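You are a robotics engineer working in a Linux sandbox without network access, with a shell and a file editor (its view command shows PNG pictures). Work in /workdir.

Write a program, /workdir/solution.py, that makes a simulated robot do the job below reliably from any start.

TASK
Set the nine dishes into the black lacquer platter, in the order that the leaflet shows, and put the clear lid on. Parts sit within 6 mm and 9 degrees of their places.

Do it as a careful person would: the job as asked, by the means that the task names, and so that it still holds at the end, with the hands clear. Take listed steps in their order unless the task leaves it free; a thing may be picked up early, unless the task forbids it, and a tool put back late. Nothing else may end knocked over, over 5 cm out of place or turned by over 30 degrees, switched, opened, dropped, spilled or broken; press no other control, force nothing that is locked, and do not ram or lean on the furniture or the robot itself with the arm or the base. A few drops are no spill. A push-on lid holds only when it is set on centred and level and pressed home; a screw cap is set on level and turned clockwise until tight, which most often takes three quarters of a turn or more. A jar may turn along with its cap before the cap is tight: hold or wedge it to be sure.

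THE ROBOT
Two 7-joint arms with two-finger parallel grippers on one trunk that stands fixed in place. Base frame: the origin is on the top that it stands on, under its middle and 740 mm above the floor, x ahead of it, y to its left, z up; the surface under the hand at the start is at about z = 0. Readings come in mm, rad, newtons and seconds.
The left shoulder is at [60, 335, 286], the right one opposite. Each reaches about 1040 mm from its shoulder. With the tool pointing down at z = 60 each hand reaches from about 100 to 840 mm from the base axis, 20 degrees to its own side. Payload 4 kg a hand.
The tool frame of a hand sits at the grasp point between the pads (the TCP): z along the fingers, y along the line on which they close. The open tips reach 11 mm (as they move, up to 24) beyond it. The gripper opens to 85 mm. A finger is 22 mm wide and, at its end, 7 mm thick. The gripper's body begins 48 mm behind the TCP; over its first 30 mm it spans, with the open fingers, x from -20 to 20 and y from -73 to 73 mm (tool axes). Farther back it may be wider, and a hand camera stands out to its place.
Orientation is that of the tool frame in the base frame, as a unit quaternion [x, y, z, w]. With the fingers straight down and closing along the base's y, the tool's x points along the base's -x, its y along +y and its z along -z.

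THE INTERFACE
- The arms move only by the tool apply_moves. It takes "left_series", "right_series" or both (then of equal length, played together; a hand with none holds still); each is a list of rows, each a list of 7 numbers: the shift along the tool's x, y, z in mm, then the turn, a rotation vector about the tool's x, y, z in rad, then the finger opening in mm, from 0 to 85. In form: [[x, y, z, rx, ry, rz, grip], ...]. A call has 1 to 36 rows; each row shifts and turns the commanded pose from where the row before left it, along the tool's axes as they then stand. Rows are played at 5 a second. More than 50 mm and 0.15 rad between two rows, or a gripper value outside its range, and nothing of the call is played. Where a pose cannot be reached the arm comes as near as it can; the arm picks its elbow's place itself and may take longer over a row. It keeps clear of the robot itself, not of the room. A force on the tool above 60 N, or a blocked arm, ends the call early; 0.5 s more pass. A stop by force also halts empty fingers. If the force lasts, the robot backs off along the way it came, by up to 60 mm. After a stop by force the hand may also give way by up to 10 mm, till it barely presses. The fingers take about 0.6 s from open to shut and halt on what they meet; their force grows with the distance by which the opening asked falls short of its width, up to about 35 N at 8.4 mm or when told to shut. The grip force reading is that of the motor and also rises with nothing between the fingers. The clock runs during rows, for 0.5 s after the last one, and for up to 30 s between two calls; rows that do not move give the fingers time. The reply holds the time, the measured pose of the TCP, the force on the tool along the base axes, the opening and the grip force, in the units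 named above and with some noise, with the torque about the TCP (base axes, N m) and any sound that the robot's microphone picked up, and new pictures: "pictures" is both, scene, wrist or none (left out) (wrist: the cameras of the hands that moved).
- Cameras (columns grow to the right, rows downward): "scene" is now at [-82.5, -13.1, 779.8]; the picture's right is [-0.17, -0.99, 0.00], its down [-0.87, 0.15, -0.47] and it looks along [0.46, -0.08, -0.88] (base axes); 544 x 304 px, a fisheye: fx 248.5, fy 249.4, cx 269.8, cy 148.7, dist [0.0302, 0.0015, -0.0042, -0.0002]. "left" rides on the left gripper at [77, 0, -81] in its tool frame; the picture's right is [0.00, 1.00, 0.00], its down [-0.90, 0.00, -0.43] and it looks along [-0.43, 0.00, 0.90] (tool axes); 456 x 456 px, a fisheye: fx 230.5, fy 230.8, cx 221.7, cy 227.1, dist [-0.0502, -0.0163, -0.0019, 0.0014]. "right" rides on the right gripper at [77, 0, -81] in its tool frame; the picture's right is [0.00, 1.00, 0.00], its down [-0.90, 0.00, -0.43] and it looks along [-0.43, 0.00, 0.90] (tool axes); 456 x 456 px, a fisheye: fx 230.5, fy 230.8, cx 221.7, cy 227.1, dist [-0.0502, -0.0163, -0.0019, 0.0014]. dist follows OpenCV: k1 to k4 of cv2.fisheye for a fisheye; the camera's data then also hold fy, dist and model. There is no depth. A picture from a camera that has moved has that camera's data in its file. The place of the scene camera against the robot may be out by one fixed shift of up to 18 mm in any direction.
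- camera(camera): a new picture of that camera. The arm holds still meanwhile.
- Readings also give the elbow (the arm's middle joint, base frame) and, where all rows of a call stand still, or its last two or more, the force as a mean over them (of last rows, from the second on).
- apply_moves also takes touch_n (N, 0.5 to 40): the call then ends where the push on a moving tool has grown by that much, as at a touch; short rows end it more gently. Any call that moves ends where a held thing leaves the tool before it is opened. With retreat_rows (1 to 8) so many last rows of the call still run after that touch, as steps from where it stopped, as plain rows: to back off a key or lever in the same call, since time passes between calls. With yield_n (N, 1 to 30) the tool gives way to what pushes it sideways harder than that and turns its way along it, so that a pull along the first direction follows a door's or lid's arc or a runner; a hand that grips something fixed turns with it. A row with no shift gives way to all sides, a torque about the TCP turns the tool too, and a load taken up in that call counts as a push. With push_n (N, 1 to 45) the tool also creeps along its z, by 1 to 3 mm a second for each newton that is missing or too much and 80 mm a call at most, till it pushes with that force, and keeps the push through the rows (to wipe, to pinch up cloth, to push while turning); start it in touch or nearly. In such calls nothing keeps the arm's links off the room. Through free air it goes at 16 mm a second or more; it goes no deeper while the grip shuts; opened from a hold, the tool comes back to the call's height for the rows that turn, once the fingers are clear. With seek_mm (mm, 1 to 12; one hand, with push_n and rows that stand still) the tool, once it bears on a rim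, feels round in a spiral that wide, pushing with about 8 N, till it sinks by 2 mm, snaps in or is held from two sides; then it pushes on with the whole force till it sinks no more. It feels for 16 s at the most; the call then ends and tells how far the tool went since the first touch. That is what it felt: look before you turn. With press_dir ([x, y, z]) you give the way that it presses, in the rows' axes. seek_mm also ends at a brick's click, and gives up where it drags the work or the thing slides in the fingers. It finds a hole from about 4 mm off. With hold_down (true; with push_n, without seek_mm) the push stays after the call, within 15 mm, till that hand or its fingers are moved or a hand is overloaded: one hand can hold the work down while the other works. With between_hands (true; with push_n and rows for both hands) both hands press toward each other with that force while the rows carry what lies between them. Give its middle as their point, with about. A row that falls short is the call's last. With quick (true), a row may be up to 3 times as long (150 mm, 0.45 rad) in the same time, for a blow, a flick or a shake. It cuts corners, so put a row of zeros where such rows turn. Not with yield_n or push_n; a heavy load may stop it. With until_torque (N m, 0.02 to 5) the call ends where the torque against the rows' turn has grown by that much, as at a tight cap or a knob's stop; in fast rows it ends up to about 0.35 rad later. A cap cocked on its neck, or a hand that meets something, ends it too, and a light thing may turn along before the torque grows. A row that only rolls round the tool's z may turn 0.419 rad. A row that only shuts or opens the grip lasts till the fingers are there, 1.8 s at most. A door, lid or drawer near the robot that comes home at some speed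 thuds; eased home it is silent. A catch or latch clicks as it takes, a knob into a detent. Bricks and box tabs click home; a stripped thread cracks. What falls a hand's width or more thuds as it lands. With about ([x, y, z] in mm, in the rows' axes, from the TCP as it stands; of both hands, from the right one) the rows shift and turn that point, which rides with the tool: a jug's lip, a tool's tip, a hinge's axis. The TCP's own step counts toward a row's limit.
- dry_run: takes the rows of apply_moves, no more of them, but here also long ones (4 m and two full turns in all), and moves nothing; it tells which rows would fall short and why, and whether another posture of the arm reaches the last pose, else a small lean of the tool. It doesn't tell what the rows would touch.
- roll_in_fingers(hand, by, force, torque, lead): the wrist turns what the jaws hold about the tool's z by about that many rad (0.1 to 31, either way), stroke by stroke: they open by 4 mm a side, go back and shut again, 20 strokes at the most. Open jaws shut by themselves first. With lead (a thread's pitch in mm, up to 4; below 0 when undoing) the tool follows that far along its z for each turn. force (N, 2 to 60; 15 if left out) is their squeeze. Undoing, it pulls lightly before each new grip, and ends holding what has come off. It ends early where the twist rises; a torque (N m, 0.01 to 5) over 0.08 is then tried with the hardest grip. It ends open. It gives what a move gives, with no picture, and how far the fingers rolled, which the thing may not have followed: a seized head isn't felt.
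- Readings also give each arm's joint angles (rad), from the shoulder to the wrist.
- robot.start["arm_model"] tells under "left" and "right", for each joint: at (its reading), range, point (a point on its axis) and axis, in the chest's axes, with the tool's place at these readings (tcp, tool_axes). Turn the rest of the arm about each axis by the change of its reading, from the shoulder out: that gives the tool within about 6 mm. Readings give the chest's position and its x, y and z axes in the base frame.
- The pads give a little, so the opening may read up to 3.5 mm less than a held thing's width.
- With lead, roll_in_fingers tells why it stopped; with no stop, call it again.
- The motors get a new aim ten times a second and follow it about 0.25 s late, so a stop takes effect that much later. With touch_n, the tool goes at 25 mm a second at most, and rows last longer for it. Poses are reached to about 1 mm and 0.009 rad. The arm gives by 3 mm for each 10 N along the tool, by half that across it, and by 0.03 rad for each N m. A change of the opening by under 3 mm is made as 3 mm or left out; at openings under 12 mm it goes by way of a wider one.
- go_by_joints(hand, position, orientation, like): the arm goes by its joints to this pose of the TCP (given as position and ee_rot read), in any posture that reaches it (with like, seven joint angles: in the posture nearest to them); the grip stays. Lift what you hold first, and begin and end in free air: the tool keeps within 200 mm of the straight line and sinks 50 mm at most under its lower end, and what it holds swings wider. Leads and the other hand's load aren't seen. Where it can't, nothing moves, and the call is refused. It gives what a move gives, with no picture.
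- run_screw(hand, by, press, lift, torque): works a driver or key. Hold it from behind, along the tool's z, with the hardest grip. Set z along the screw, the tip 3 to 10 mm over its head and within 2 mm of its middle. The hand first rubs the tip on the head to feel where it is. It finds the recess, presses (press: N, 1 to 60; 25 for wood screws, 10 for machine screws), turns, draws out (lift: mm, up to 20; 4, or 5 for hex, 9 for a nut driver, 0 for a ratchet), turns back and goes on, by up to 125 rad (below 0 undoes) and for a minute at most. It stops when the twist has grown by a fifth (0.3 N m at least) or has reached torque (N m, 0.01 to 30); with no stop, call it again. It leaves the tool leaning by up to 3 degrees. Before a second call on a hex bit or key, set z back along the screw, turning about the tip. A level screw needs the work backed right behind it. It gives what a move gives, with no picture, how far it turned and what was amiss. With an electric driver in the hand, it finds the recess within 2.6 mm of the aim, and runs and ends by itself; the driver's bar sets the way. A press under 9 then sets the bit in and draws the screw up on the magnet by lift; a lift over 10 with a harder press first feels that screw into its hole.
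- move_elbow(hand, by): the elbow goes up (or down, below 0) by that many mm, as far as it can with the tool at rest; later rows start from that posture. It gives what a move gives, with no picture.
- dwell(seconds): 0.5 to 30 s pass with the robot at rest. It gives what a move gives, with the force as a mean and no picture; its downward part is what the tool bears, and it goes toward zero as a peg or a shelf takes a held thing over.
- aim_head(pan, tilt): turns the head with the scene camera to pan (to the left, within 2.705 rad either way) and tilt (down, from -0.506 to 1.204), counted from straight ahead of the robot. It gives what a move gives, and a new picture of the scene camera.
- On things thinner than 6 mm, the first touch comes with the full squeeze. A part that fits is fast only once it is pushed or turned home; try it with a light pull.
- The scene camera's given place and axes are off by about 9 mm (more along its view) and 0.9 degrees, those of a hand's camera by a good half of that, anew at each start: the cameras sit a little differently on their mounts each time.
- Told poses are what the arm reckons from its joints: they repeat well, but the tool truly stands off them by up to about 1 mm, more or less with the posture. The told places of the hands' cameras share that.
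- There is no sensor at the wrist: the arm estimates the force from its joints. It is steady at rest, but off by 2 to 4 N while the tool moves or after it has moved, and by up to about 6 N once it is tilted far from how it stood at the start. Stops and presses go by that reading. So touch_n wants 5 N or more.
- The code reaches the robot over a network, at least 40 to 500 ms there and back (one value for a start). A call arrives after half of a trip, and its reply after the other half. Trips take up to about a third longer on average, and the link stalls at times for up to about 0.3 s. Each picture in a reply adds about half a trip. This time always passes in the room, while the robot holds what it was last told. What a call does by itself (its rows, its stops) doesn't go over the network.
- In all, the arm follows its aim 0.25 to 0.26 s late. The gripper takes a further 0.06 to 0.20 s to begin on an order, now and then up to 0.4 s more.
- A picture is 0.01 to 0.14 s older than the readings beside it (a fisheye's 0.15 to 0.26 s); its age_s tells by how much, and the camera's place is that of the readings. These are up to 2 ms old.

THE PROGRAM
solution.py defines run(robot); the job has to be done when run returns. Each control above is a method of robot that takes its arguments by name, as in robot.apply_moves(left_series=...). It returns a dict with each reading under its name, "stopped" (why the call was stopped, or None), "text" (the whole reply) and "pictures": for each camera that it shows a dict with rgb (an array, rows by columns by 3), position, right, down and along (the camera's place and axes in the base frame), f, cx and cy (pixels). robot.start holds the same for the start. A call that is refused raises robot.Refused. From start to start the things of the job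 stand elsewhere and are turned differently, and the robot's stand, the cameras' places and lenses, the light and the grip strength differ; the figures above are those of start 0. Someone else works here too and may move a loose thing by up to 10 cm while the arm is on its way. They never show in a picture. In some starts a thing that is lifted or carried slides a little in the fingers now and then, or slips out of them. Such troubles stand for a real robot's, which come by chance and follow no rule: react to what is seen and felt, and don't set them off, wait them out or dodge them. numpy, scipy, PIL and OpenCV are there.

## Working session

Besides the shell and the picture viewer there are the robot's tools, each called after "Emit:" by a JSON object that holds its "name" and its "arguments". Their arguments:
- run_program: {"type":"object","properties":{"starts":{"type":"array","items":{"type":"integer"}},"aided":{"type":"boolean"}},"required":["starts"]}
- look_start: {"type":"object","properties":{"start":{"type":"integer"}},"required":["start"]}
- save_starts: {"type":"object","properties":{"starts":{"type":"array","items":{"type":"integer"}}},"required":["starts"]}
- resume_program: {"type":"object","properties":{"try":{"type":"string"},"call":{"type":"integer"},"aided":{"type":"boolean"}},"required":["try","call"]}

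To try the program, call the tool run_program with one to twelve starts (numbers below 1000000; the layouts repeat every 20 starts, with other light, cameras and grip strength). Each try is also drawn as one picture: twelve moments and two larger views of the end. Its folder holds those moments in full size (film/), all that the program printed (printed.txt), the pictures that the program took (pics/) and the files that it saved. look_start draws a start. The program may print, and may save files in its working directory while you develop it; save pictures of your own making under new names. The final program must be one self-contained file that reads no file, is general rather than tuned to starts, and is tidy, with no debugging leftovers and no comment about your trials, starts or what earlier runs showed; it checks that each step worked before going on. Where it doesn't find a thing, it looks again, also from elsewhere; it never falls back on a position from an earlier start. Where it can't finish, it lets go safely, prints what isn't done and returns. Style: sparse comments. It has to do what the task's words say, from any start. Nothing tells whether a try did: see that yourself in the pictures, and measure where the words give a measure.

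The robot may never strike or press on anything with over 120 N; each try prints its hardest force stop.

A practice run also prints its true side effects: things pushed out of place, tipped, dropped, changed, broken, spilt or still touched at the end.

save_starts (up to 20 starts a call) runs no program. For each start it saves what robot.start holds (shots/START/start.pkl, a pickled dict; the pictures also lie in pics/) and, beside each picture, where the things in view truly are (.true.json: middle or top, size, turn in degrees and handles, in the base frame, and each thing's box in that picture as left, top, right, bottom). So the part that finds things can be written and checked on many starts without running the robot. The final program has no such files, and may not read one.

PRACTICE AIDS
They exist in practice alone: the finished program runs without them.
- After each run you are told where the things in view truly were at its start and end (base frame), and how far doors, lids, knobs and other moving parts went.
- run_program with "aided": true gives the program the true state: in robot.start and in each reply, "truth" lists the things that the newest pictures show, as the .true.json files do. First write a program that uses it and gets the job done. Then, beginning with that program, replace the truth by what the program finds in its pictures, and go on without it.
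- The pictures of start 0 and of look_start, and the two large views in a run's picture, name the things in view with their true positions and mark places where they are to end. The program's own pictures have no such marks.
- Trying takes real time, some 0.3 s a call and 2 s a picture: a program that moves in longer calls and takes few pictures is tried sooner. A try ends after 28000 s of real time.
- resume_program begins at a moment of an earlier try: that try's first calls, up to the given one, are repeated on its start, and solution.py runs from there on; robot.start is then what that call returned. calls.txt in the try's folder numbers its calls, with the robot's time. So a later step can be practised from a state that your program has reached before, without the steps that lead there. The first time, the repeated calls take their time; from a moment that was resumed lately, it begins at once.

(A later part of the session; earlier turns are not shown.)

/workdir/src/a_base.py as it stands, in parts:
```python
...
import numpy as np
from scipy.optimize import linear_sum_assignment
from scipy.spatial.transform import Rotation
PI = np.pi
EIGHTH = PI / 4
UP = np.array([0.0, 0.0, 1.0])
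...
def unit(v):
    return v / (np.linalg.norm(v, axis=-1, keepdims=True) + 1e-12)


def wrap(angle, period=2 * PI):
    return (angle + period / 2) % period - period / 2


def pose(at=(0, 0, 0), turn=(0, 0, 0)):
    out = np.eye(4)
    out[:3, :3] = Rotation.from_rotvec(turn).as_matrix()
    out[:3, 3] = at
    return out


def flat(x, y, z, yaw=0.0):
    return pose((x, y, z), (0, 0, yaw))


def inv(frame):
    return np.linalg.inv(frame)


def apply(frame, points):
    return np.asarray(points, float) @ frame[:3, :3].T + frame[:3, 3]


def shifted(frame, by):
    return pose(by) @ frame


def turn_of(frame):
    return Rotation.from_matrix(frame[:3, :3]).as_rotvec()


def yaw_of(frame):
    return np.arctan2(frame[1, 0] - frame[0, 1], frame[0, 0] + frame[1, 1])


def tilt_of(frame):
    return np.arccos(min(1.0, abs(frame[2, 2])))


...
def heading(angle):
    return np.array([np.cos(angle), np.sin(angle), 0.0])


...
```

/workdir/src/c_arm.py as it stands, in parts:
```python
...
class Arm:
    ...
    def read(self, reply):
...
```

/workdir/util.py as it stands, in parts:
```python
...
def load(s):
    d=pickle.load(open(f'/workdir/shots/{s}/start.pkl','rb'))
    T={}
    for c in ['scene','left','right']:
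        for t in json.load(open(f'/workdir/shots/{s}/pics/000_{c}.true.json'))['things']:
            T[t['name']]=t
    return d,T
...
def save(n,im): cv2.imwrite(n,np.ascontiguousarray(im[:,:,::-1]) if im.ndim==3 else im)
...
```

View /workdir/v/a.png

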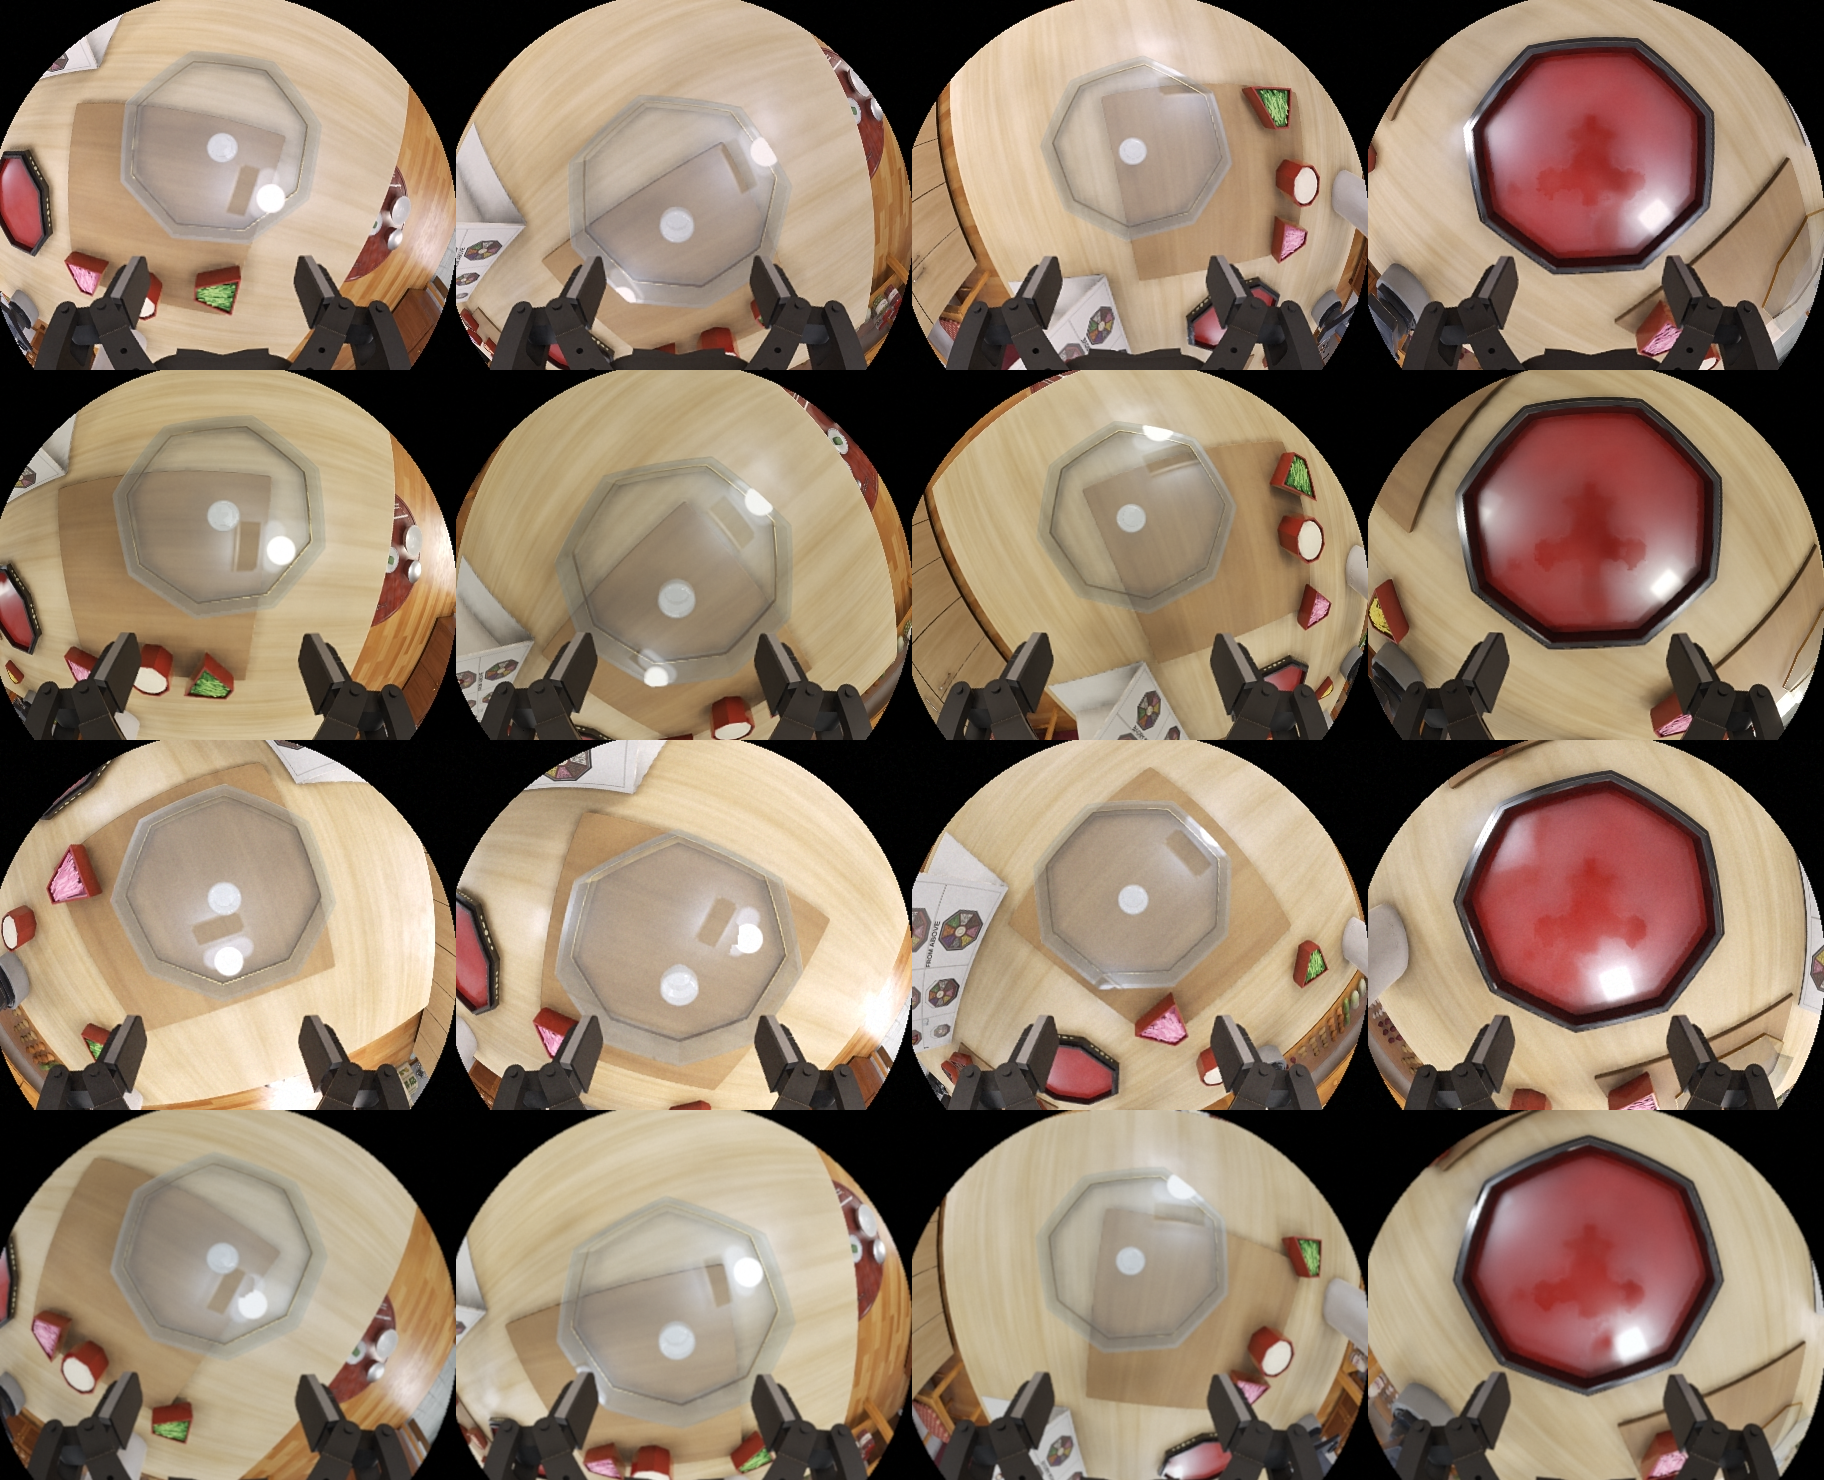

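```bash
cd /workdir; cat > src/b_vision.py <<'E'

# ---------------------------------------------------------------- shapes

class Prism:
    """A convex upright body, given by the directions and distances of its sides."""

    def __init__(self, angles, reach, low, high):
        self.normals = np.array([heading(a) for a in angles])
        self.reach = np.broadcast_to(reach, len(angles)).astype(float)
        self.low, self.high = low, high
        self.faces = np.vstack([self.normals, UP, -UP])
        self.limits = np.r_[self.reach, high, -low]

    def corners(self, z, grow=0.0):
        """Corner k begins side k."""
        normals, reach = self.normals[:, :2], self.reach + grow
        pairs = np.stack([np.roll(normals, 1, 0), normals], 1)
        xy = np.linalg.solve(pairs, np.stack([np.roll(reach, 1), reach], 1)[..., None])[..., 0]
        return np.c_[xy, np.full(len(xy), z)]

    def side(self, k, z, grow=0.0):
        corners = self.corners(z, grow)
        return corners[k], corners[(k + 1) % len(corners)]

    def skin(self, step=10.0):
        """Points on the body's walls."""
        ring = np.vstack([np.linspace(a, b, 1 + int(np.linalg.norm(b - a) / step), endpoint=False)
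                          for a, b in (self.side(k, 0) for k in range(len(self.reach)))])
        levels = np.linspace(self.low, self.high, 2 + int((self.high - self.low) / (2 * step)))
        return np.vstack([ring + UP * z for z in levels])

    def gap(self, points):
        return (points @ self.faces.T - self.limits).max(-1)

    def hides(self, eye, points, grow):
        room = self.limits + grow - self.faces @ eye
        rate = (points - eye) @ self.faces.T
        hit = room / np.where(abs(rate) < 1e-9, 1e-9, rate)
        enter = np.where(rate < 0, hit, 0).max(-1)
        return enter < np.where(rate >= 0, hit, 1).min(-1).clip(max=1)


def box(x0, x1, y0, y1, z0, z1):
    return Prism(np.arange(4) * PI / 2, (x1, y1, -x0, -y0), z0, z1)


def octagon(reach, high):
    return Prism(np.arange(8) * EIGHTH, reach, 0, high)


WEDGE = Prism(np.radians([0, 112.5, 180, 247.5]), (28, 21.6, 28, 21.6), 0, 34)
CUP, PLATTER, LID = octagon(29, 48), octagon(99, 24), octagon(98, 45)
KNOB = Prism(np.arange(8) * EIGHTH, 13, 53, 69)
WALL, FLOOR, LEDGE = 2.5, 8.5, 18.0


def fingertip(opening):
    """How far the finger tips reach beyond the TCP."""
    return np.interp(opening, (0, 26, 56, 66, 85), (24.3, 24.3, 20, 17.6, 11))


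def gripper(opening):
    half, tip = opening / 2, fingertip(opening)
    parts = [box(-24, 24, -45, 45, -110, -52)]
    for y in (1, -1):
        parts += [box(-11, 11, *sorted((y * half, y * (half + 8))), tip - 38, tip),
                  box(-12, 12, *sorted((y * half, y * (half + 18))), tip - 50, tip - 22),
                  box(-19, 19, *sorted((y * min(half - 4, 12), y * (half + 31))), -80, tip - 42)]
    return parts


# ---------------------------------------------------------------- pictures

def redness(rgb):
    return rgb[..., 0] - rgb[..., 1] - abs(rgb[..., 1] - rgb[..., 2])


def chroma(rgb):
    return rgb.max(-1) - rgb.min(-1)


def warmth(rgb):
    return 150 * np.log((rgb[..., 0] + 15) / (rgb[..., 2] + 15))


class View:
    """A picture of a hand camera, with the hand's state at the time."""

    def __init__(self, picture, arm):
        self.arm, self.tool = arm, arm.now
        axes = np.array([picture[name] for name in ("right", "down", "along")]).T
        self.told = pose(picture["position"], Rotation.from_matrix(axes).as_rotvec())
        self.focus = np.array([picture["f"], picture["fy"]])
        self.middle = np.array([picture["cx"], picture["cy"]])
        self.dist = picture["dist"]
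        rgb = picture["rgb"].astype(np.float32)
        self.lit = cv2.erode((cv2.blur(rgb.max(-1), (3, 3)) > 6).astype(np.uint8), np.ones((3, 3)))
        rows, columns = np.indices(self.lit.shape)
        self.lit = np.hypot(columns - self.middle[0], rows - self.middle[1]) < 0.98 * picture["f"]
        self.rgb = rgb * np.float32(170 / np.percentile(rgb[self.lit][:, 1], 75))
        self.blockers = [(part, self.tool) for part in gripper(arm.width)]

    @property
    def frame(self):
        return self.told @ self.arm.mount

    @property
    def eye(self):
        return self.frame[:3, 3]

    def project(self, points, frame=None):
        local = apply(inv(self.frame if frame is None else frame), points)
        off = np.hypot(local[..., 0], local[..., 1]) + 1e-9
        angle = np.arctan2(off, local[..., 2]).clip(max=1.5)
        bent = angle * np.polyval([*self.dist[::-1], 1], angle ** 2)
        return self.middle + self.focus * local[..., :2] * (bent / off)[..., None]

    def sample(self, pixels):
        """Colours at pixels, and whether these lie in the picture."""
        grid = pixels.reshape(len(pixels), -1, 2).astype(np.float32)
        rgb = cv2.remap(self.rgb, grid, None, cv2.INTER_CUBIC).clip(min=0)
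        inside = cv2.remap(self.lit.astype(np.uint8), grid, None, cv2.INTER_NEAREST)
        return rgb.reshape(*pixels.shape[:-1], 3), inside.reshape(pixels.shape[:-1]) > 0

    def hidden(self, points, others=()):
        hidden = np.zeros(points.shape[:-1], bool)
        for body, frame in [*self.blockers, *others]:
            back = inv(frame)
            hidden |= body.hides(apply(back, self.eye), apply(back, points), 1.5)
        return hidden

    def colours(self, points, others=()):
        rgb, inside = self.sample(self.project(points))
        return rgb, inside & ~self.hidden(points, others)

    def from_above(self, z, step, slant=1.15):
        """The plane at height z as a map: its points, their colours, and which of them are seen."""
        half = slant * (self.eye[2] - z)
        ticks = np.arange(-half, half, step)
        x, y = np.meshgrid(ticks, ticks)
        points = np.stack([x + self.eye[0], y + self.eye[1], np.full_like(x, z)], -1)
        rgb, seen = self.colours(points)
        return points, rgb, seen & (np.hypot(x, y) < half)


# ---------------------------------------------------------------- fitting outlines to pictures

def step_up(feature):
    """An edge across which a feature of the colour rises outward."""
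    return lambda rgb: gaussian_filter1d(feature(rgb), 1.6, axis=-1, order=1, mode="nearest") * 8


RIM_INSIDE = step_up(lambda rgb: 0.5 * (redness(rgb) + rgb[..., 0]))
RIM_OUTSIDE = step_up(lambda rgb: 0.7 * (2 * rgb[..., 1] - rgb[..., 0] - rgb[..., 2]))
ONTO_WOOD = step_up(lambda rgb: 1.5 * (rgb[..., :2].min(-1) - rgb[..., 2]))
OFF_RED = step_up(lambda rgb: 0.7 * (rgb[..., 1] - rgb[..., 0]))
OUT_OF_GLASS = step_up(lambda rgb: 3 * warmth(rgb))


def dish_edges(body, eye):
    for k, normal in enumerate(body.normals):
        yield *body.side(k, body.high, -WALL), normal, RIM_INSIDE
        if normal @ eye < body.reach[k]:
            yield *body.side(k, body.high), normal, RIM_OUTSIDE


def platter_edges(body, eye):
    for k, normal in enumerate(body.normals):
        out = normal @ eye
        reach, z = max(((92, 24), (98.7, LEDGE), (98.7, 4.5)), key=lambda p: (p[0] - out) / (eye[2] - p[1]))
        yield *body.side(k, z, reach - 99), normal, ONTO_WOOD


def lid_edges(body, eye):
    for k, normal in enumerate(body.normals):
        yield *body.side(k, body.high if normal @ eye < body.reach[k] else 0), normal, OUT_OF_GLASS


EDGES = {WEDGE: dish_edges, CUP: dish_edges, PLATTER: platter_edges, LID: lid_edges}


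def match_edges(view, body, frame, reach, others):
    """Looks for each piece of the body's edges within `reach` pixels of where it should be.

    Gives the pieces' middles on the body, the pixels found, the edges' normals and their strengths.
    """
    lines, outward, kinds = [], [], []
    for start, end, normal, kind in EDGES[body](body, apply(inv(frame), view.eye)):
        count = max(1, round(np.linalg.norm(end - start) / 19))
        lines += list(np.linspace(start, end, 9 * count + 4)[2:-2].reshape(count, 9, 3))
        outward += [normal] * count
        kinds += [kind] * count
    lines, outward = np.array(lines), np.array(outward)
    points = apply(frame, lines)
    pixels = view.project(points)
    normals = unit(pixels[:, -1] - pixels[:, 0])[:, ::-1] * (1, -1)
    beyond = view.project(apply(frame, lines[:, 4] + outward)) - pixels[:, 4]
    normals *= np.sign((beyond * normals).sum(-1))[:, None]
    offsets = np.arange(-reach - 2, reach + 2.01, 0.5)
    rgb, inside = view.sample(pixels[:, :, None] + offsets[:, None] * normals[:, None, None])
    seen = inside.all(-1) & ~view.hidden(points, others)
    found = []
    for i in np.flatnonzero(seen.sum(1) >= 6):
        response = kinds[i](rgb[i, seen[i]].mean(0))
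        peak = np.zeros(len(response), bool)
        peak[4:-4] = ((response > np.roll(response, 1)) & (response >= np.roll(response, -1)))[4:-4]
        best = np.argmax(peak * response * (1 - 0.4 * (offsets / (reach + 2)) ** 2))
        shift = strength = 0.0
        if peak[best]:
            before, strength, after = response[best - 1:best + 2]
            shift = offsets[best] + 0.25 * (before - after) / (before - 2 * strength + after)
        found.append([*lines[i, 4], *(pixels[i, 4] + shift * normals[i]), *normals[i], strength])
    found = np.array(found).reshape(-1, 8)
    return found[:, :3], found[:, 3:5], found[:, 5:7], found[:, 7]


LEVEL = (50, 50, 1e-3, 1e-5, 1e-5, 0.5)
STANDING = (50, 50, 3, 0.05, 0.05, 0.5)
FREE = (50, 50, 10, 0.2, 0.2, 0.5)
MOUNT = (6, 6, 8, 0.012, 0.012, 0.012)
NUDGE = np.array([0.05] * 3 + [5e-4] * 3)


def fit(body, frame, views, freedom, reaches=(6, 4, 2.5, 2), others=(), arm=None):
    """Moves a body onto its edges in the views; with `arm`, also that arm's camera on its mount.

    Gives the pose and the share of the body's visible edges that were found there.
    """
    spread = np.array([*freedom, *(MOUNT if arm else ())], float)
    change = np.zeros(len(spread))
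    pivot = pose(UP * body.high)
    mount = arm.mount if arm else None

    def placed(values):
        return frame @ pivot @ pose(values[:3], values[3:6]) @ inv(pivot)

    def misses(values):
        at, out = placed(values), []
        for view, (middles, pixels, normals, _) in zip(views, matches):
            camera = view.told @ mount @ pose(values[6:9], values[9:]) if view.arm is arm else None
            out.append(((view.project(apply(at, middles), camera) - pixels) * normals).sum(-1))
        return np.concatenate(out)

    for reach in reaches:
        matches = [match_edges(view, body, placed(change), reach, others) for view in views]
        strength = np.concatenate([match[3] for match in matches])
        if len(strength) < 5:
            return frame, 0.0
        miss = misses(change)
        slopes = np.stack([(misses(change + nudge) - miss) / nudge.sum()
                           for nudge in np.diag(np.resize(NUDGE, len(change)))], 1) * spread
        move = np.zeros(len(change))
        for scale in (reach, reach / 2, reach / 4, reach / 4):
            weight = np.clip((strength - 6) / 20, 0, 1) / (1 + ((miss + slopes @ move) / scale) ** 2) ** 2
            weighted = slopes.T * weight / (0.2 * reach) ** 2
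            move = -np.linalg.solve(weighted @ slopes + np.eye(len(move)), weighted @ miss + change / spread)
        change = change + move * spread
        if arm:
            arm.mount = mount @ pose(change[6:9], change[9:])
    return placed(change), float(np.mean((abs(misses(change)) < 1) & (strength > 10)))
E
sed -i 's/^from scipy.optimize/from scipy.ndimage import gaussian_filter1d, maximum_filter\nfrom scipy.optimize/' src/a_base.py
python - <<'E'
import re
s=open('/workdir/src/b_vision.py').read()
s=s.replace("""        self.lit = cv2.erode((cv2.blur(rgb.max(-1), (3, 3)) > 6).astype(np.uint8), np.ones((3, 3)))
        rows, columns = np.indices(self.lit.shape)
""","""        rows, columns = np.indices(rgb.shape[:2])
""")
open('/workdir/src/b_vision.py','w').write(s)
E
cat > dv.py <<'E'
import pickle,sys,time,types
from util import save,grid
for f in ('a_base','b_vision'): exec(compile(open(f'/workdir/src/{f}.py').read(),f,'exec'))
np.set_printoptions(precision=2,suppress=True,linewidth=170)
class FA:
    def __init__(s,side): s.side=side; s.mount=np.eye(4)
def mkview(r,arm):
    arm.now=pose(r[arm.side+'_position'],Rotation.from_quat(r[arm.side+'_ee_rot']).as_rotvec());arm.width=r[arm.side+'_grip_width']
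    return View(r['pictures'][arm.side],arm)
def body_of(n): return CUP if 'pancake' in n else WEDGE if 'dish' in n else LID if 'lid' in n else PLATTER if 'lacquer' in n else None
def tframe(t):
    b=body_of(t['name']);c=t['centre'];h=69 if b is LID else b.high
    return flat(c[0],c[1],c[2]-h/2,np.radians(t['yaw']+90*(b is WEDGE)))
def loadlog(path):
    L=pickle.load(open(path,'rb'));A={s:FA(s) for s in('left','right')};T={}
    V=[]
    for tag,side,r in L:
        v=mkview(r,A[side]);v.tag=tag;V.append(v)
        v.truth={t['name']:t for t in r.get('truth',[])};T.update(v.truth)
    return V,A,T
def overlay(v,items,k=2,crop=None,mask=False):
    im=v.rgb.clip(0,255).astype(np.uint8)
    im=cv2.resize(im,None,fx=k,fy=k,interpolation=cv2.INTER_CUBIC)
    P=lambda u:tuple(int(x) for x in ((u+.5)*k-.5)*16)
    for body,fr in items:
        m,p,n,s=match_edges(v,body,fr,2,())
        for a,b,c,d in zip(v.project(apply(fr,m)),p,n,s):
            t=c[::-1]*(3,-3);ok=abs((a-b)@c)<1 and d>10
            cv2.line(im,P(a-t),P(a+t),(0,255,0) if ok else (0,128,255),1,cv2.LINE_AA,4)
    if mask:
        for b,fr in v.blockers:
            for u in v.project(apply(fr,b.skin(3))): cv2.circle(im,P(u),12,(0,255,255),-1,cv2.LINE_AA,4)
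    if crop is not None:
        u=(v.project(apply(items[0][1],[0,0,items[0][0].high]))*k).astype(int).clip(0,456*k);c=crop*k
        im=np.pad(im,((c,c),(c,c),(0,0)))[u[1]:u[1]+2*c,u[0]:u[0]+2*c]
    return im
def perr(fr,t):
    g=tframe(t);per=2*PI if body_of(t['name']) is WEDGE else EIGHTH
    h=69 if body_of(t['name']) is LID else body_of(t['name']).high
    return np.r_[apply(fr,[0,0,h/2])-t['centre'],np.degrees(wrap(yaw_of(fr)-yaw_of(g),per)),np.degrees(tilt_of(fr))-t['tilt']]
E
cat > t1.py <<'E'
from dv import *
ims=[]
for s in (0,4,5,17):
    V,A,T=loadlog(f'runs/005_start{s}/log.pkl')
    tp=T['lacquer platter']
    for side,a in A.items():
        vs=[v for v in V if v.arm is a and v.tag=='platter']
        t0=time.time()
        fr,sup=fit(PLATTER,shifted(tframe(tp),(6,-5,0)),vs,LEVEL,(16,12,8,5,3,2,2),arm=a)
        print(s,side,perr(fr,tp),round(sup,2),a.mount[:3,3],turn_of(a.mount)*1000,round(time.time()-t0,2))
        print('    single',[ (fit(PLATTER,fr,[v],LEVEL)[0]-fr)[:2,3].round(1).tolist() for v in vs])
        for n,t in T.items():
            vs=[v for v in V if v.arm is a and v.tag==n]
            if not vs: continue
            b=body_of(n);f,sup=fit(b,shifted(tframe(t),(2,2,2)),vs,FREE,(8,6,4,3,2,2))
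            print('   ',n[:10].ljust(10),t['tilt'],perr(f,t),round(sup,2))
            if s==17 and side=='right': ims.append(overlay(vs[0],[(b,f)],mask=True))
save('v/a.png',grid(ims,2))
E
python t1.py
```

```text
0 left [ 0.15 -0.5  -0.    0.1   0.  ] 0.92 [ -1.2   -6.16 -13.98] [-5.94  1.65  2.3 ] 0.13
    single [[-0.2, 0.1], [0.9, 0.5], [-0.0, -0.0], [0.0, -0.3], [-0.1, 0.2]]
    carrot dis 0 [-0.49 -0.01  1.35 -0.11  1.13] 1.0
    egg white  0 [-1.2  -1.41  4.93 -0.61  3.58] 0.9
    beef dish  0 [-0.59 -0.3   1.13 -0.42  1.27] 1.0
    egg yolk d 0 [-0.32 -0.03  2.07 -0.2   1.82] 1.0
    mushroom d 14 [-0.8  -0.36  0.58  0.39  0.15] 1.0
    red cabbag 0 [-0.65 -0.29  0.55  0.22  1.42] 0.97
0 right [-0.18  0.52 -0.    0.15  0.  ] 0.99 [-1.78  5.34 -9.89] [-9.2   8.32  2.49] 0.13
    single [[-0.1, 0.1], [-0.0, 0.0], [0.1, 0.0], [0.1, -0.1], [-0.2, 0.0]]
    cucumber d 0 [-0.85  1.72  0.26  0.58  1.22] 0.97
    pickled ra 0 [-0.46 -0.51  3.04  0.09  2.03] 0.91
    pancake di 0 [0.23 0.9  1.14 0.1  1.27] 1.0
    platter li 4 [-0.34  1.35 -0.94 -0.35 -0.04] 1.0
4 left [-0.46  0.67 -0.   -0.28  0.  ] 0.97 [-5.03 -0.33 -1.72] [-15.83   0.98   3.95] 0.13
    single [[-0.2, -0.0], [0.3, 0.1], [0.0, -0.1], [-0.0, -0.0], [-0.1, 0.0]]
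    carrot dis 0 [-0.43  0.74  1.53 -0.18  0.37] 1.0
    egg white  0 [-0.48  0.39  1.42  0.25  2.22] 0.91
    beef dish  0 [-0.66 -0.01  1.55  0.4   0.63] 1.0
    egg yolk d 0 [ 0.89  0.44  0.8  -0.13  1.78] 1.0
    mushroom d 0 [ 0.29 -0.15  1.1  -0.12  0.86] 0.97
    red cabbag 0 [ 0.15 -0.12  1.32  0.31  0.37] 1.0
4 right [-0.62 -0.41 -0.   -0.19  0.  ] 1.0 [-0.37  3.63 -1.33] [ -1.68  12.95 -12.52] 0.12
    single [[-0.1, -0.0], [0.2, 0.1], [0.0, -0.1], [0.1, 0.1], [-0.2, -0.0]]
    cucumber d 11 [ 0.45 -0.03  2.87  0.48  2.17] 1.0
    pickled ra 0 [ 0.   -0.49  1.82  0.47  1.07] 0.97
    pancake di 0 [-0.32 -0.98  1.88  0.68  0.74] 1.0
    platter li 3 [-0.36  0.17 -0.52  0.08  0.14] 1.0
5 left [ 1.3  -0.32 -0.   -0.26  0.  ] 0.94 [ 0.23  0.28 -6.5 ] [-0.02  2.35  0.66] 0.13
    single [[-0.0, -0.0], [0.1, 0.0], [-0.0, -0.0], [-0.0, -0.2], [-0.0, 0.0]]
    carrot dis 0 [-0.06  0.39  1.07  0.66  1.24] 0.97
    egg white  0 [1.24 0.01 1.58 0.23 1.45] 0.86
    beef dish  0 [0.17 0.41 1.16 0.41 1.11] 0.89
    egg yolk d 0 [ 0.58 -0.25  1.53  0.66  1.37] 1.0
    mushroom d 0 [ 0.75  0.22  0.99 -0.04  0.67] 0.94
    red cabbag 18 [ 0.82 -0.07  0.5  -1.1  -0.23] 1.0
5 right [ 0.41 -1.08  0.   -0.36  0.  ] 1.0 [0.65 3.91 3.42] [-4.1   1.36 -2.45] 0.14
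    single [[0.1, -0.0], [-0.1, 0.1], [0.1, -0.0], [-0.2, 0.0], [0.1, -0.1]]
    cucumber d 0 [-0.48  0.32  0.65  0.13  1.53] 0.95
    pickled ra 0 [-0.15 -1.15  1.93  0.02  1.29] 0.97
    pancake di 0 [-0.18  0.05  1.54  0.55  1.37] 0.93
    platter li 4 [-0.71 -0.22 -1.15  0.59 -0.2 ] 0.99
17 left [-0.65  0.95  0.   -0.37  0.  ] 0.98 [-0.46  3.26  3.34] [-5.26 -0.57  4.53] 0.13
    single [[-0.2, -0.2], [0.1, 0.2], [0.0, -0.0], [0.0, -0.1], [-0.1, 0.1]]
    carrot dis 0 [-0.64  0.26  2.38 -0.38  0.29] 1.0
    egg white  0 [ 0.18 -0.47  1.55 -1.41  3.46] 0.76
    beef dish  0 [-0.14  0.5   2.42 -0.76  1.57] 1.0
    egg yolk d 0 [-0.51  0.59  2.91 -0.63  1.65] 0.97
    mushroom d 13 [-0.32  0.49  1.68 -0.25 -1.1 ] 0.79
    red cabbag 0 [-0.23  0.86  2.01 -0.47  2.72] 0.97
17 right [ 1.27  0.24 -0.   -0.05  0.  ] 0.98 [-1.04 -1.9  -0.78] [6.32 4.88 1.6 ] 0.13
    single [[0.1, 0.0], [-0.2, -0.0], [-0.0, -0.0], [0.2, -0.0], [-0.1, 0.1]]
    cucumber d 0 [1.56 0.5  0.46 0.22 2.52] 1.0
    pickled ra 0 [ 0.79 -0.48  1.24 -0.2   0.71] 0.97
    pancake di 0 [ 1.14 -0.47  0.59 -0.12  0.64] 1.0
    platter li 0 [ 0.77 -0.94 -0.55 -0.24  0.31] 0.99
```

```bash
cd /workdir; cat > t2.py <<'E'
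from dv import *
import collections
R=collections.defaultdict(list);ims=[]
for s in (0,4,5,17):
    V,A,T=loadlog(f'runs/005_start{s}/log.pkl')
    tp=T['lacquer platter']
    for side,a in A.items():
        vs=[v for v in V if v.arm is a and v.tag=='platter']
        fr,sup=fit(PLATTER,tframe(tp),vs,LEVEL,(16,12,8,5,3,2,2),arm=a)
        for n,t in T.items():
            vs=[v for v in V if v.arm is a and v.tag==n]
            if not vs or t['tilt'] or 'lid' in n: continue
            b=body_of(n);f,sup=fit(b,tframe(t),vs,LEVEL,(6,4,3,2,2))
            for v in vs:
                eye=apply(inv(f),v.eye)
                m,p,nr,st=match_edges(v,b,f,3,())
                for mi,pi,ni,si in zip(m,p,nr,st):
                    g=mi@b.normals.T-b.reach;k=g.argmax()
                    u=v.project(apply(f,mi));sc=(v.project(apply(f,mi+b.normals[k]))-u)@ni
                    kind='in' if g[k]<-1 else 'out'
                    ang=(b.normals[k]@eye-b.reach[k])/(eye[2]-b.high)
                    if si>10:
                        R[(b is CUP,kind,'k',k if b is WEDGE else 0)].append((pi-u)@ni/sc)
                        R[(b is CUP,kind,'a',float(np.clip(round(ang*4)/4,-.5,.5)))].append((pi-u)@ni/sc)
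                        R[(b is CUP,kind,'n',n)].append((pi-u)@ni/sc)
            if 'white' in n or 'radish' in n: ims.append(overlay(vs[0],[(b,f)],4,55))
for k in sorted(R): print(k,len(R[k]),np.percentile(R[k],(16,50,84)))
save('v/b.png',grid(ims,4))
E
python t2.py
```

```text
(False, 'in', 'a', -0.5) 102 [-0.21  0.13  0.51]
(False, 'in', 'a', -0.25) 163 [-0.24  0.06  0.5 ]
(False, 'in', 'a', 0.0) 188 [-0.39 -0.09  0.15]
(False, 'in', 'a', 0.25) 50 [-0.29 -0.03  0.11]
(False, 'in', 'a', 0.5) 16 [-0.07  0.    0.15]
(False, 'in', 'k', np.int64(0)) 156 [-0.3  -0.04  0.19]
(False, 'in', 'k', np.int64(1)) 156 [-0.17  0.05  0.47]
(False, 'in', 'k', np.int64(2)) 52 [-0.39 -0.15  0.12]
(False, 'in', 'k', np.int64(3)) 155 [-0.34  0.03  0.51]
(False, 'in', 'n', 'beef dish') 80 [-0.29  0.07  0.51]
(False, 'in', 'n', 'carrot dish') 80 [-0.2   0.09  0.44]
(False, 'in', 'n', 'cucumber dish') 50 [-0.24 -0.02  0.07]
(False, 'in', 'n', 'egg white dish') 59 [-1.39 -0.16  0.11]
(False, 'in', 'n', 'egg yolk dish') 70 [-0.26  0.01  0.22]
(False, 'in', 'n', 'mushroom dish') 40 [-0.37 -0.07  0.08]
(False, 'in', 'n', 'pickled radish dish') 80 [-0.2   0.06  0.63]
(False, 'in', 'n', 'red cabbage dish') 60 [-0.22 -0.04  0.25]
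(False, 'out', 'a', -0.5) 109 [0.39 0.62 1.09]
(False, 'out', 'a', -0.25) 182 [0.12 0.5  0.78]
(False, 'out', 'a', 0.0) 121 [0.04 0.27 0.5 ]
(False, 'out', 'k', np.int64(0)) 151 [0.09 0.4  0.72]
(False, 'out', 'k', np.int64(1)) 111 [0.17 0.54 0.8 ]
(False, 'out', 'k', np.int64(2)) 40 [-0.07  0.34  0.61]
(False, 'out', 'k', np.int64(3)) 110 [0.12 0.54 0.93]
(False, 'out', 'n', 'beef dish') 60 [0.09 0.53 1.1 ]
(False, 'out', 'n', 'carrot dish') 72 [0.08 0.42 0.82]
(False, 'out', 'n', 'cucumber dish') 43 [0.22 0.4  0.62]
(False, 'out', 'n', 'egg white dish') 44 [0.06 0.38 0.63]
(False, 'out', 'n', 'egg yolk dish') 51 [0.25 0.56 0.89]
(False, 'out', 'n', 'mushroom dish') 30 [0.15 0.5  0.76]
(False, 'out', 'n', 'pickled radish dish') 60 [0.04 0.43 0.82]
(False, 'out', 'n', 'red cabbage dish') 52 [0.15 0.43 0.74]
(True, 'in', 'a', -0.5) 14 [-0.03  0.25  0.54]
(True, 'in', 'a', -0.25) 20 [-0.16  0.09  0.35]
(True, 'in', 'a', 0.0) 28 [-0.25 -0.12  0.27]
(True, 'in', 'a', 0.25) 2 [-0.05  0.01  0.06]
(True, 'in', 'k', 0) 64 [-0.22  0.03  0.46]
(True, 'in', 'n', 'pancake dish') 64 [-0.22  0.03  0.46]
(True, 'out', 'a', -0.5) 13 [0.39 0.64 0.85]
(True, 'out', 'a', -0.25) 20 [-0.04  0.33  0.76]
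(True, 'out', 'a', 0.0) 15 [-0.07  0.06  0.18]
(True, 'out', 'k', 0) 48 [-0.02  0.31  0.79]
(True, 'out', 'n', 'pancake dish') 48 [-0.02  0.31  0.79]
```

View /workdir/v/b.png

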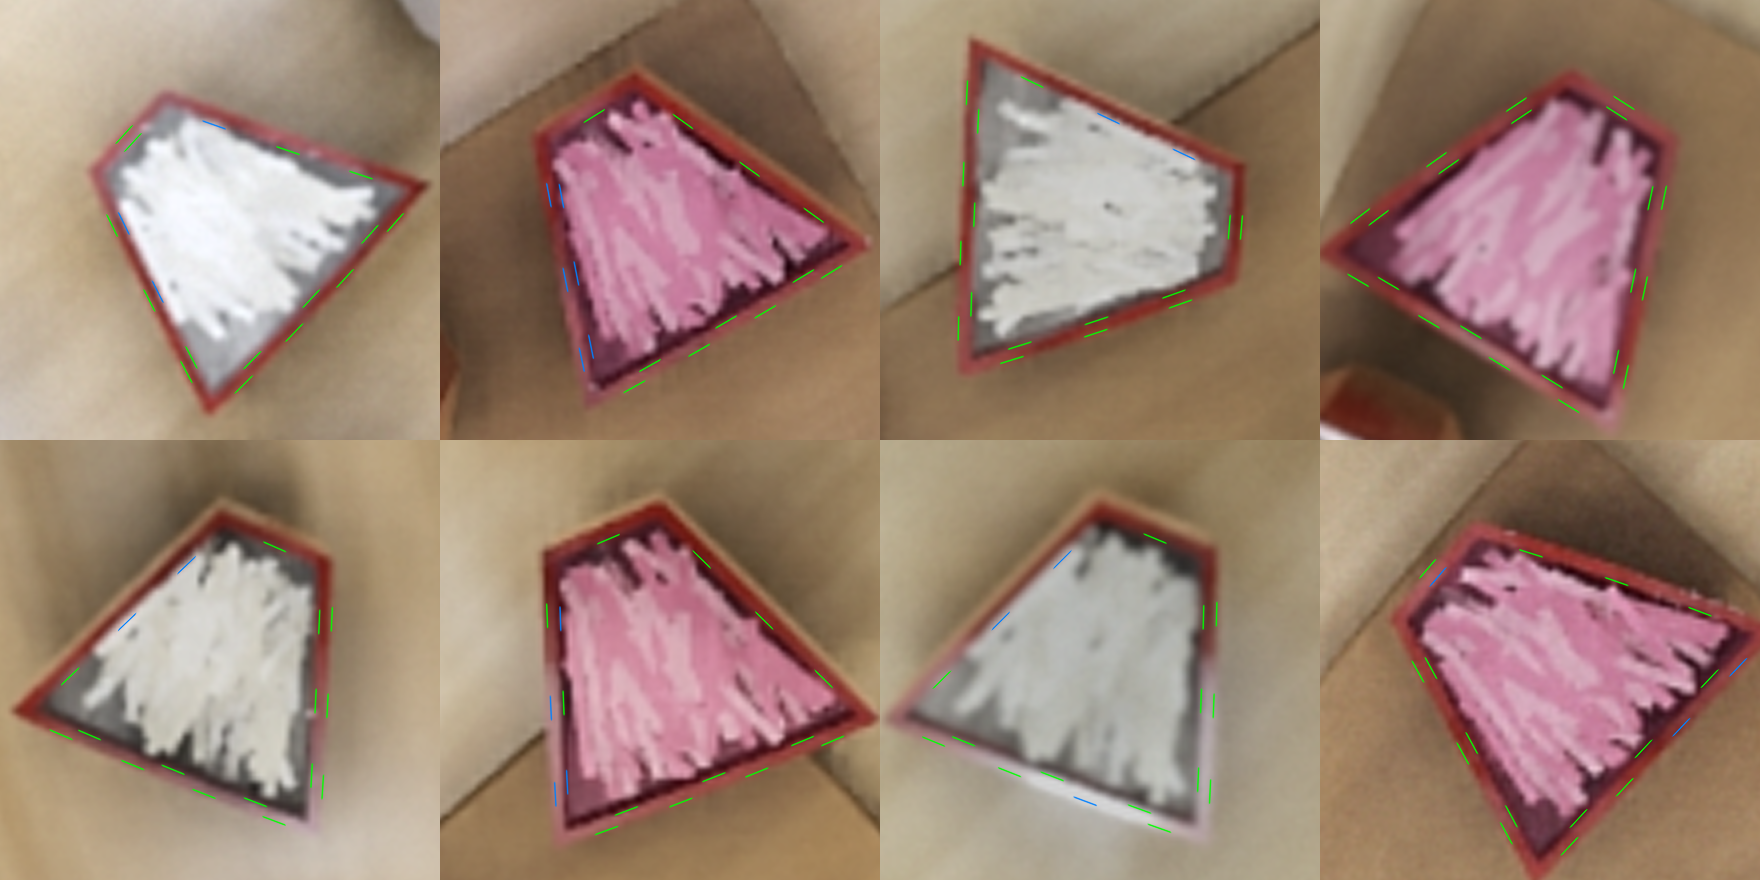

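```bash
cd /workdir; python - <<'E'
s=open('src/b_vision.py').read()
s=s.replace('''def step_up(feature):
    """An edge across which a feature of the colour rises outward."""
    return lambda rgb: gaussian_filter1d(feature(rgb), 1.6, axis=-1, order=1, mode="nearest") * 8


RIM_INSIDE = step_up(lambda rgb: 0.5 * (redness(rgb) + rgb[..., 0]))
''','''def step_up(*features):
    """An edge across which one of some features of the colour rises outward."""
    return lambda rgb: 8 * gaussian_filter1d([f(rgb) for f in features], 1.6, order=1, mode="nearest").max(0)


RIM_INSIDE = step_up(lambda rgb: 0.7 * redness(rgb), lambda rgb: 0.5 * (redness(rgb) + rgb[..., 0]))
''')
s=s.replace("yield *body.side(k, body.high), normal, RIM_OUTSIDE","yield *body.side(k, body.high, 0.4), normal, RIM_OUTSIDE")
s=s.replace('''OFF_RED = step_up(lambda rgb: 0.7 * (rgb[..., 1] - rgb[..., 0]))
''','')
s+='''

# ---------------------------------------------------------------- finding things

def band(body, yaw, inner, outer, step):
    """Weights that average a map over a band along the body's outline."""
    size = int((np.linalg.norm(body.corners(0, outer), axis=1).max()) / step) + 2
    x, y = np.meshgrid(*[np.arange(-size, size + 1) * step] * 2)
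    gap = (np.stack([x, y, 0 * x], -1) @ apply(flat(0, 0, 0, yaw), body.normals).T - body.reach).max(-1)
    weights = np.clip(np.minimum(gap - inner, outer - gap) / step + 0.5, 0, 1)
    return (weights / weights.sum()).astype(np.float32)


def search(view, body, z, step, feature, bands, score, least):
    """Level poses, best first, where the feature's means over the bands give a high score."""
    points, rgb, seen = view.from_above(z, step)
    seen = seen.astype(np.float32)
    values = feature(rgb).astype(np.float32) * seen
    yaws = np.arange(0, 2 * PI, PI / 15) if body is WEDGE else np.arange(0, EIGHTH, EIGHTH / 6)
    scores = []
    for yaw in yaws:
        kernels = [band(body, yaw, *limits, step) for limits in bands]
        shares = [cv2.filter2D(seen, -1, k, borderType=cv2.BORDER_CONSTANT) for k in kernels]
        means = [cv2.filter2D(values, -1, k, borderType=cv2.BORDER_CONSTANT) / np.maximum(share, 0.1)
                 for k, share in zip(kernels, shares)]
        scores.append(score(*means) * np.clip((np.min(shares, 0) - 0.45) / 0.4, 0, 1))
    best, turn = np.max(scores, 0), np.argmax(scores, 0)
    rows, columns = np.nonzero((best == maximum_filter(best, int(1.2 * body.reach[0] / step))) & (best > least))
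    peaks = sorted(zip(best[rows, columns], rows, columns), reverse=True)
    return [(value, flat(*points[i, j, :2], z - body.high, yaws[turn[i, j]])) for value, i, j in peaks]


def search_dishes(view, body):
    return search(view, body, body.high + 4, 2.0, lambda rgb: redness(rgb).clip(-5, 60),
                  [(-14, -6), (-3, 0.5), (5, 12)], lambda food, rim, out: rim - 0.5 * food - 0.7 * out, 12)


def search_platter(view):
    return search(view, PLATTER, 22, 3.0, lambda rgb: chroma(rgb).clip(max=50),
                  [(-40, -16), (-10, -2), (5, 20)], lambda floor, rim, out: np.minimum(floor, out) - rim, 6)


def search_lid(view):
    return search(view, LID, 45, 3.0, lambda rgb: warmth(rgb).clip(0, 110),
                  [(-12, -2), (2, 12)], lambda glass, out: out - glass, 4)
'''
open('src/b_vision.py','w').write(s)
E
python t1.py | grep -i "white\|radish\|cabb"
cat > t3.py <<'E'
from dv import *
from util import load
def datasets():
    for s in (0,4,5,17):
        V,A,T=loadlog(f'runs/005_start{s}/log.pkl')
        for side,a in A.items():
            fit(PLATTER,tframe(T['lacquer platter']),[v for v in V if v.arm is a and v.tag=='platter'],LEVEL,(16,12,8,5,3,2,2),arm=a)
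        for i,v in enumerate(V):
            if v.tag in('survey','park') or i%4==0: yield f'{s}.{i}.{v.tag[:6]}',v,T
    for s in range(20):
        d,T=load(s)
        for side in('left','right'): yield f'S{s}{side[0]}',mkview(d,FA(side)),T
if __name__=='__main__':
  what=sys.argv[1];TP=[];FP=[];MISS=[]
  for tag,v,T in datasets():
    body={'w':WEDGE,'c':CUP,'p':PLATTER,'l':LID}[what]
    c=search_dishes(v,body) if what in 'wc' else search_platter(v) if what=='p' else search_lid(v)
    tt={n:t for n,t in T.items() if body_of(n) is body};hit=set()
    for val,f in c[:12]:
        g,sup=fit(body,f,[v],STANDING,(8,6,4,3,2,2))
        m=[n for n,t in tt.items() if np.hypot(*(f[:2,3]-t['centre'][:2]))<25]
        if m: hit.add(m[0]);TP.append((round(float(val)),round(sup,2),tag,m[0][:8],*perr(g,tt[m[0]])[:4].round().tolist()))
        else: FP.append((round(float(val)),round(sup,2),tag,*f[:2,3].round().tolist()))
    for n,t in tt.items():
        P=apply(tframe(t),body.corners(body.high,10));_,seen=v.colours(P)
        if n not in hit and seen.all() and np.hypot(*(t['centre'][:2]-v.eye[:2]))<.9*(v.eye[2]-38): MISS.append((tag,n))
  print(len(TP),'true; val',np.percentile([t[0] for t in TP],(5,25,50)),'sup',np.percentile([t[1] for t in TP],(5,25,50)))
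  print('bad pose',[t for t in TP if abs(t[7])>10 or np.hypot(t[4],t[5])>20][:14])
  print(len(FP),'false',sorted(FP,key=lambda t:-t[0])[:10],sorted(FP,key=lambda t:-t[1])[:8]);print('miss',MISS)
E
time python t3.py w & python t3.py p;python t3.py l; wait
```

```text
    egg white  0 [-0.52 -1.54  1.38 -0.38  2.02] 1.0
    red cabbag 0 [-0.51 -0.05  0.27  0.11  1.14] 0.97
    egg white  0 [-0.12  0.12 -0.16  0.22  1.34] 1.0
    red cabbag 0 [ 0.1  -0.13  0.83  0.31  0.55] 1.0
    egg white  0 [ 0.96  0.07  1.04 -0.02  0.55] 1.0
    red cabbag 18 [ 1.09 -0.15  0.24 -0.89  0.04] 1.0
    egg white  0 [-0.41 -0.41  0.9  -0.5   1.75] 0.94
    red cabbag 0 [-0.36  0.46  1.42 -0.46  2.41] 0.95
54 true; val [ 8.65 17.5  23.5 ] sup [0.88 1.   1.  ]
bad pose []
31 false [(9, 0.44, '17.24.survey', 409.0, -47.0), (8, 0.28, '0.22.survey', 460.0, -424.0), (8, 0.2, 'S5l', 786.0, 35.0), (8, 0.06, 'S8r', 473.0, -54.0), (8, 0.31, 'S13r', 412.0, -256.0), (8, 0.53, 'S17r', 415.0, -48.0), (7, 0.16, '0.1.park', 308.0, -831.0), (7, 0.07, '0.23.survey', 498.0, -63.0), (7, 0.12, '0.28.platte', 463.0, 28.0), (7, 0.12, '0.38.park', 307.0, -831.0)] [(6, 0.97, 'S6r', 427.0, -495.0), (7, 0.56, '17.36.platte', 410.0, -48.0), (6, 0.53, '0.36.platte', 466.0, -426.0), (8, 0.53, 'S17r', 415.0, -48.0), (7, 0.5, '5.1.park', 467.0, -544.0), (6, 0.5, '5.24.survey', 467.0, -546.0), (6, 0.5, '5.40.park', 465.0, -543.0), (9, 0.44, '17.24.survey', 409.0, -47.0)]
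miss []
32 true; val [13.   15.75 19.5 ] sup [0.69 0.81 0.9 ]
bad pose [(23, 0.75, 'S8r', 'platter ', 13.0, -17.0, -13.0, 1.0)]
874 false [(29, 0.41, '17.23.survey', 348.0, -579.0), (27, 0.53, '17.22.survey', 177.0, -710.0), (27, 0.56, '17.38.park', 313.0, -713.0), (26, 0.47, '17.1.park', 317.0, -710.0), (25, 0.47, 'S13l', 338.0, 22.0), (24, 0.56, '4.40.park', 304.0, -756.0), (24, 0.66, 'S15l', 347.0, 31.0), (22, 0.47, '4.1.park', 306.0, -757.0), (22, 0.34, '4.22.park', 89.0, 608.0), (22, 0.25, '5.3.survey', 575.0, 667.0)] [(12, 1.0, '0.23.survey', 312.0, -91.0), (19, 0.81, 'S7r', 277.0, -58.0), (20, 0.78, 'S18l', 260.0, 4.0), (14, 0.73, 'S2l', 270.0, -34.0), (18, 0.72, 'S4l', 272.0, 57.0), (6, 0.71, '0.0.park', 473.0, 826.0), (8, 0.71, 'S12r', 293.0, -26.0), (14, 0.7, 'S2r', 267.0, -51.0)]
miss []
266 true; val [14. 21. 26.] sup [0.56 0.71 0.88]
bad pose [(25, 0.47, '4.4.survey', 'egg yolk', -4.0, 8.0, -4.0, -113.0), (28, 0.91, '4.20.red ca', 'mushroom', 9.0, -2.0, -2.0, -112.0), (17, 0.56, '4.23.survey', 'cucumber', 4.0, -7.0, -1.0, -114.0), (21, 0.57, '4.24.survey', 'cucumber', -7.0, -10.0, -1.0, 114.0), (17, 0.65, '4.25.survey', 'cucumber', 3.0, -8.0, -3.0, -112.0), (13, 0.7, '4.25.survey', 'egg yolk', -5.0, 10.0, -4.0, -114.0), (15, 0.77, '5.0.park', 'red cabb', -6.0, 3.0, -1.0, 117.0), (18, 0.59, '5.12.egg wh', 'red cabb', -9.0, 2.0, -3.0, 133.0), (15, 0.79, '5.22.park', 'red cabb', -6.0, 2.0, -1.0, 113.0), (16, 0.59, '5.25.survey', 'pickled ', 7.0, -1.0, -4.0, -110.0), (13, 0.73, '5.36.pancak', 'pickled ', 15.0, 5.0, -5.0, -134.0), (13, 0.53, '17.0.park', 'egg yolk', 1.0, -8.0, -3.0, 112.0), (14, 0.47, '17.2.survey', 'egg yolk', 6.0, 1.0, -4.0, -113.0), (13, 0.53, '17.21.park', 'egg yolk', 1.0, -9.0, -3.0, 113.0)]
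234 false [(23, 0.5, 'S11r', 255.0, -432.0), (23, 0.38, 'S16r', 243.0, -362.0), (21, 0.5, 'S10r', 259.0, -355.0), (21, 0.43, 'S17r', 124.0, 48.0), (20, 0.27, 'S12r', 253.0, -329.0), (20, 0.57, 'S14r', 292.0, -164.0), (19, 0.43, '5.23.survey', 272.0, -452.0), (19, 0.43, '5.24.survey', 265.0, -452.0), (19, 0.5, '17.22.survey', 191.0, -808.0), (19, 0.38, '17.24.survey', 116.0, 49.0)] [(14, 0.71, '17.38.park', 306.0, -800.0), (15, 0.62, 'S18r', 239.0, -381.0), (15, 0.59, '5.24.survey', 425.0, -782.0), (18, 0.57, '0.23.survey', 238.0, -372.0), (15, 0.57, '5.25.survey', 159.0, -10.0), (14, 0.57, '17.1.park', 311.0, -792.0), (16, 0.57, 'S0r', 241.0, -369.0), (16, 0.57, 'S1r', 118.0, -158.0)]
miss [('0.22.survey', 'pickled radish dish'), ('0.23.survey', 'pickled radish dish'), ('S3r', 'cucumber dish'), ('S19r', 'cucumber dish')]
real	2m6.674s
user	2m6.134s
sys	0m0.416s
```

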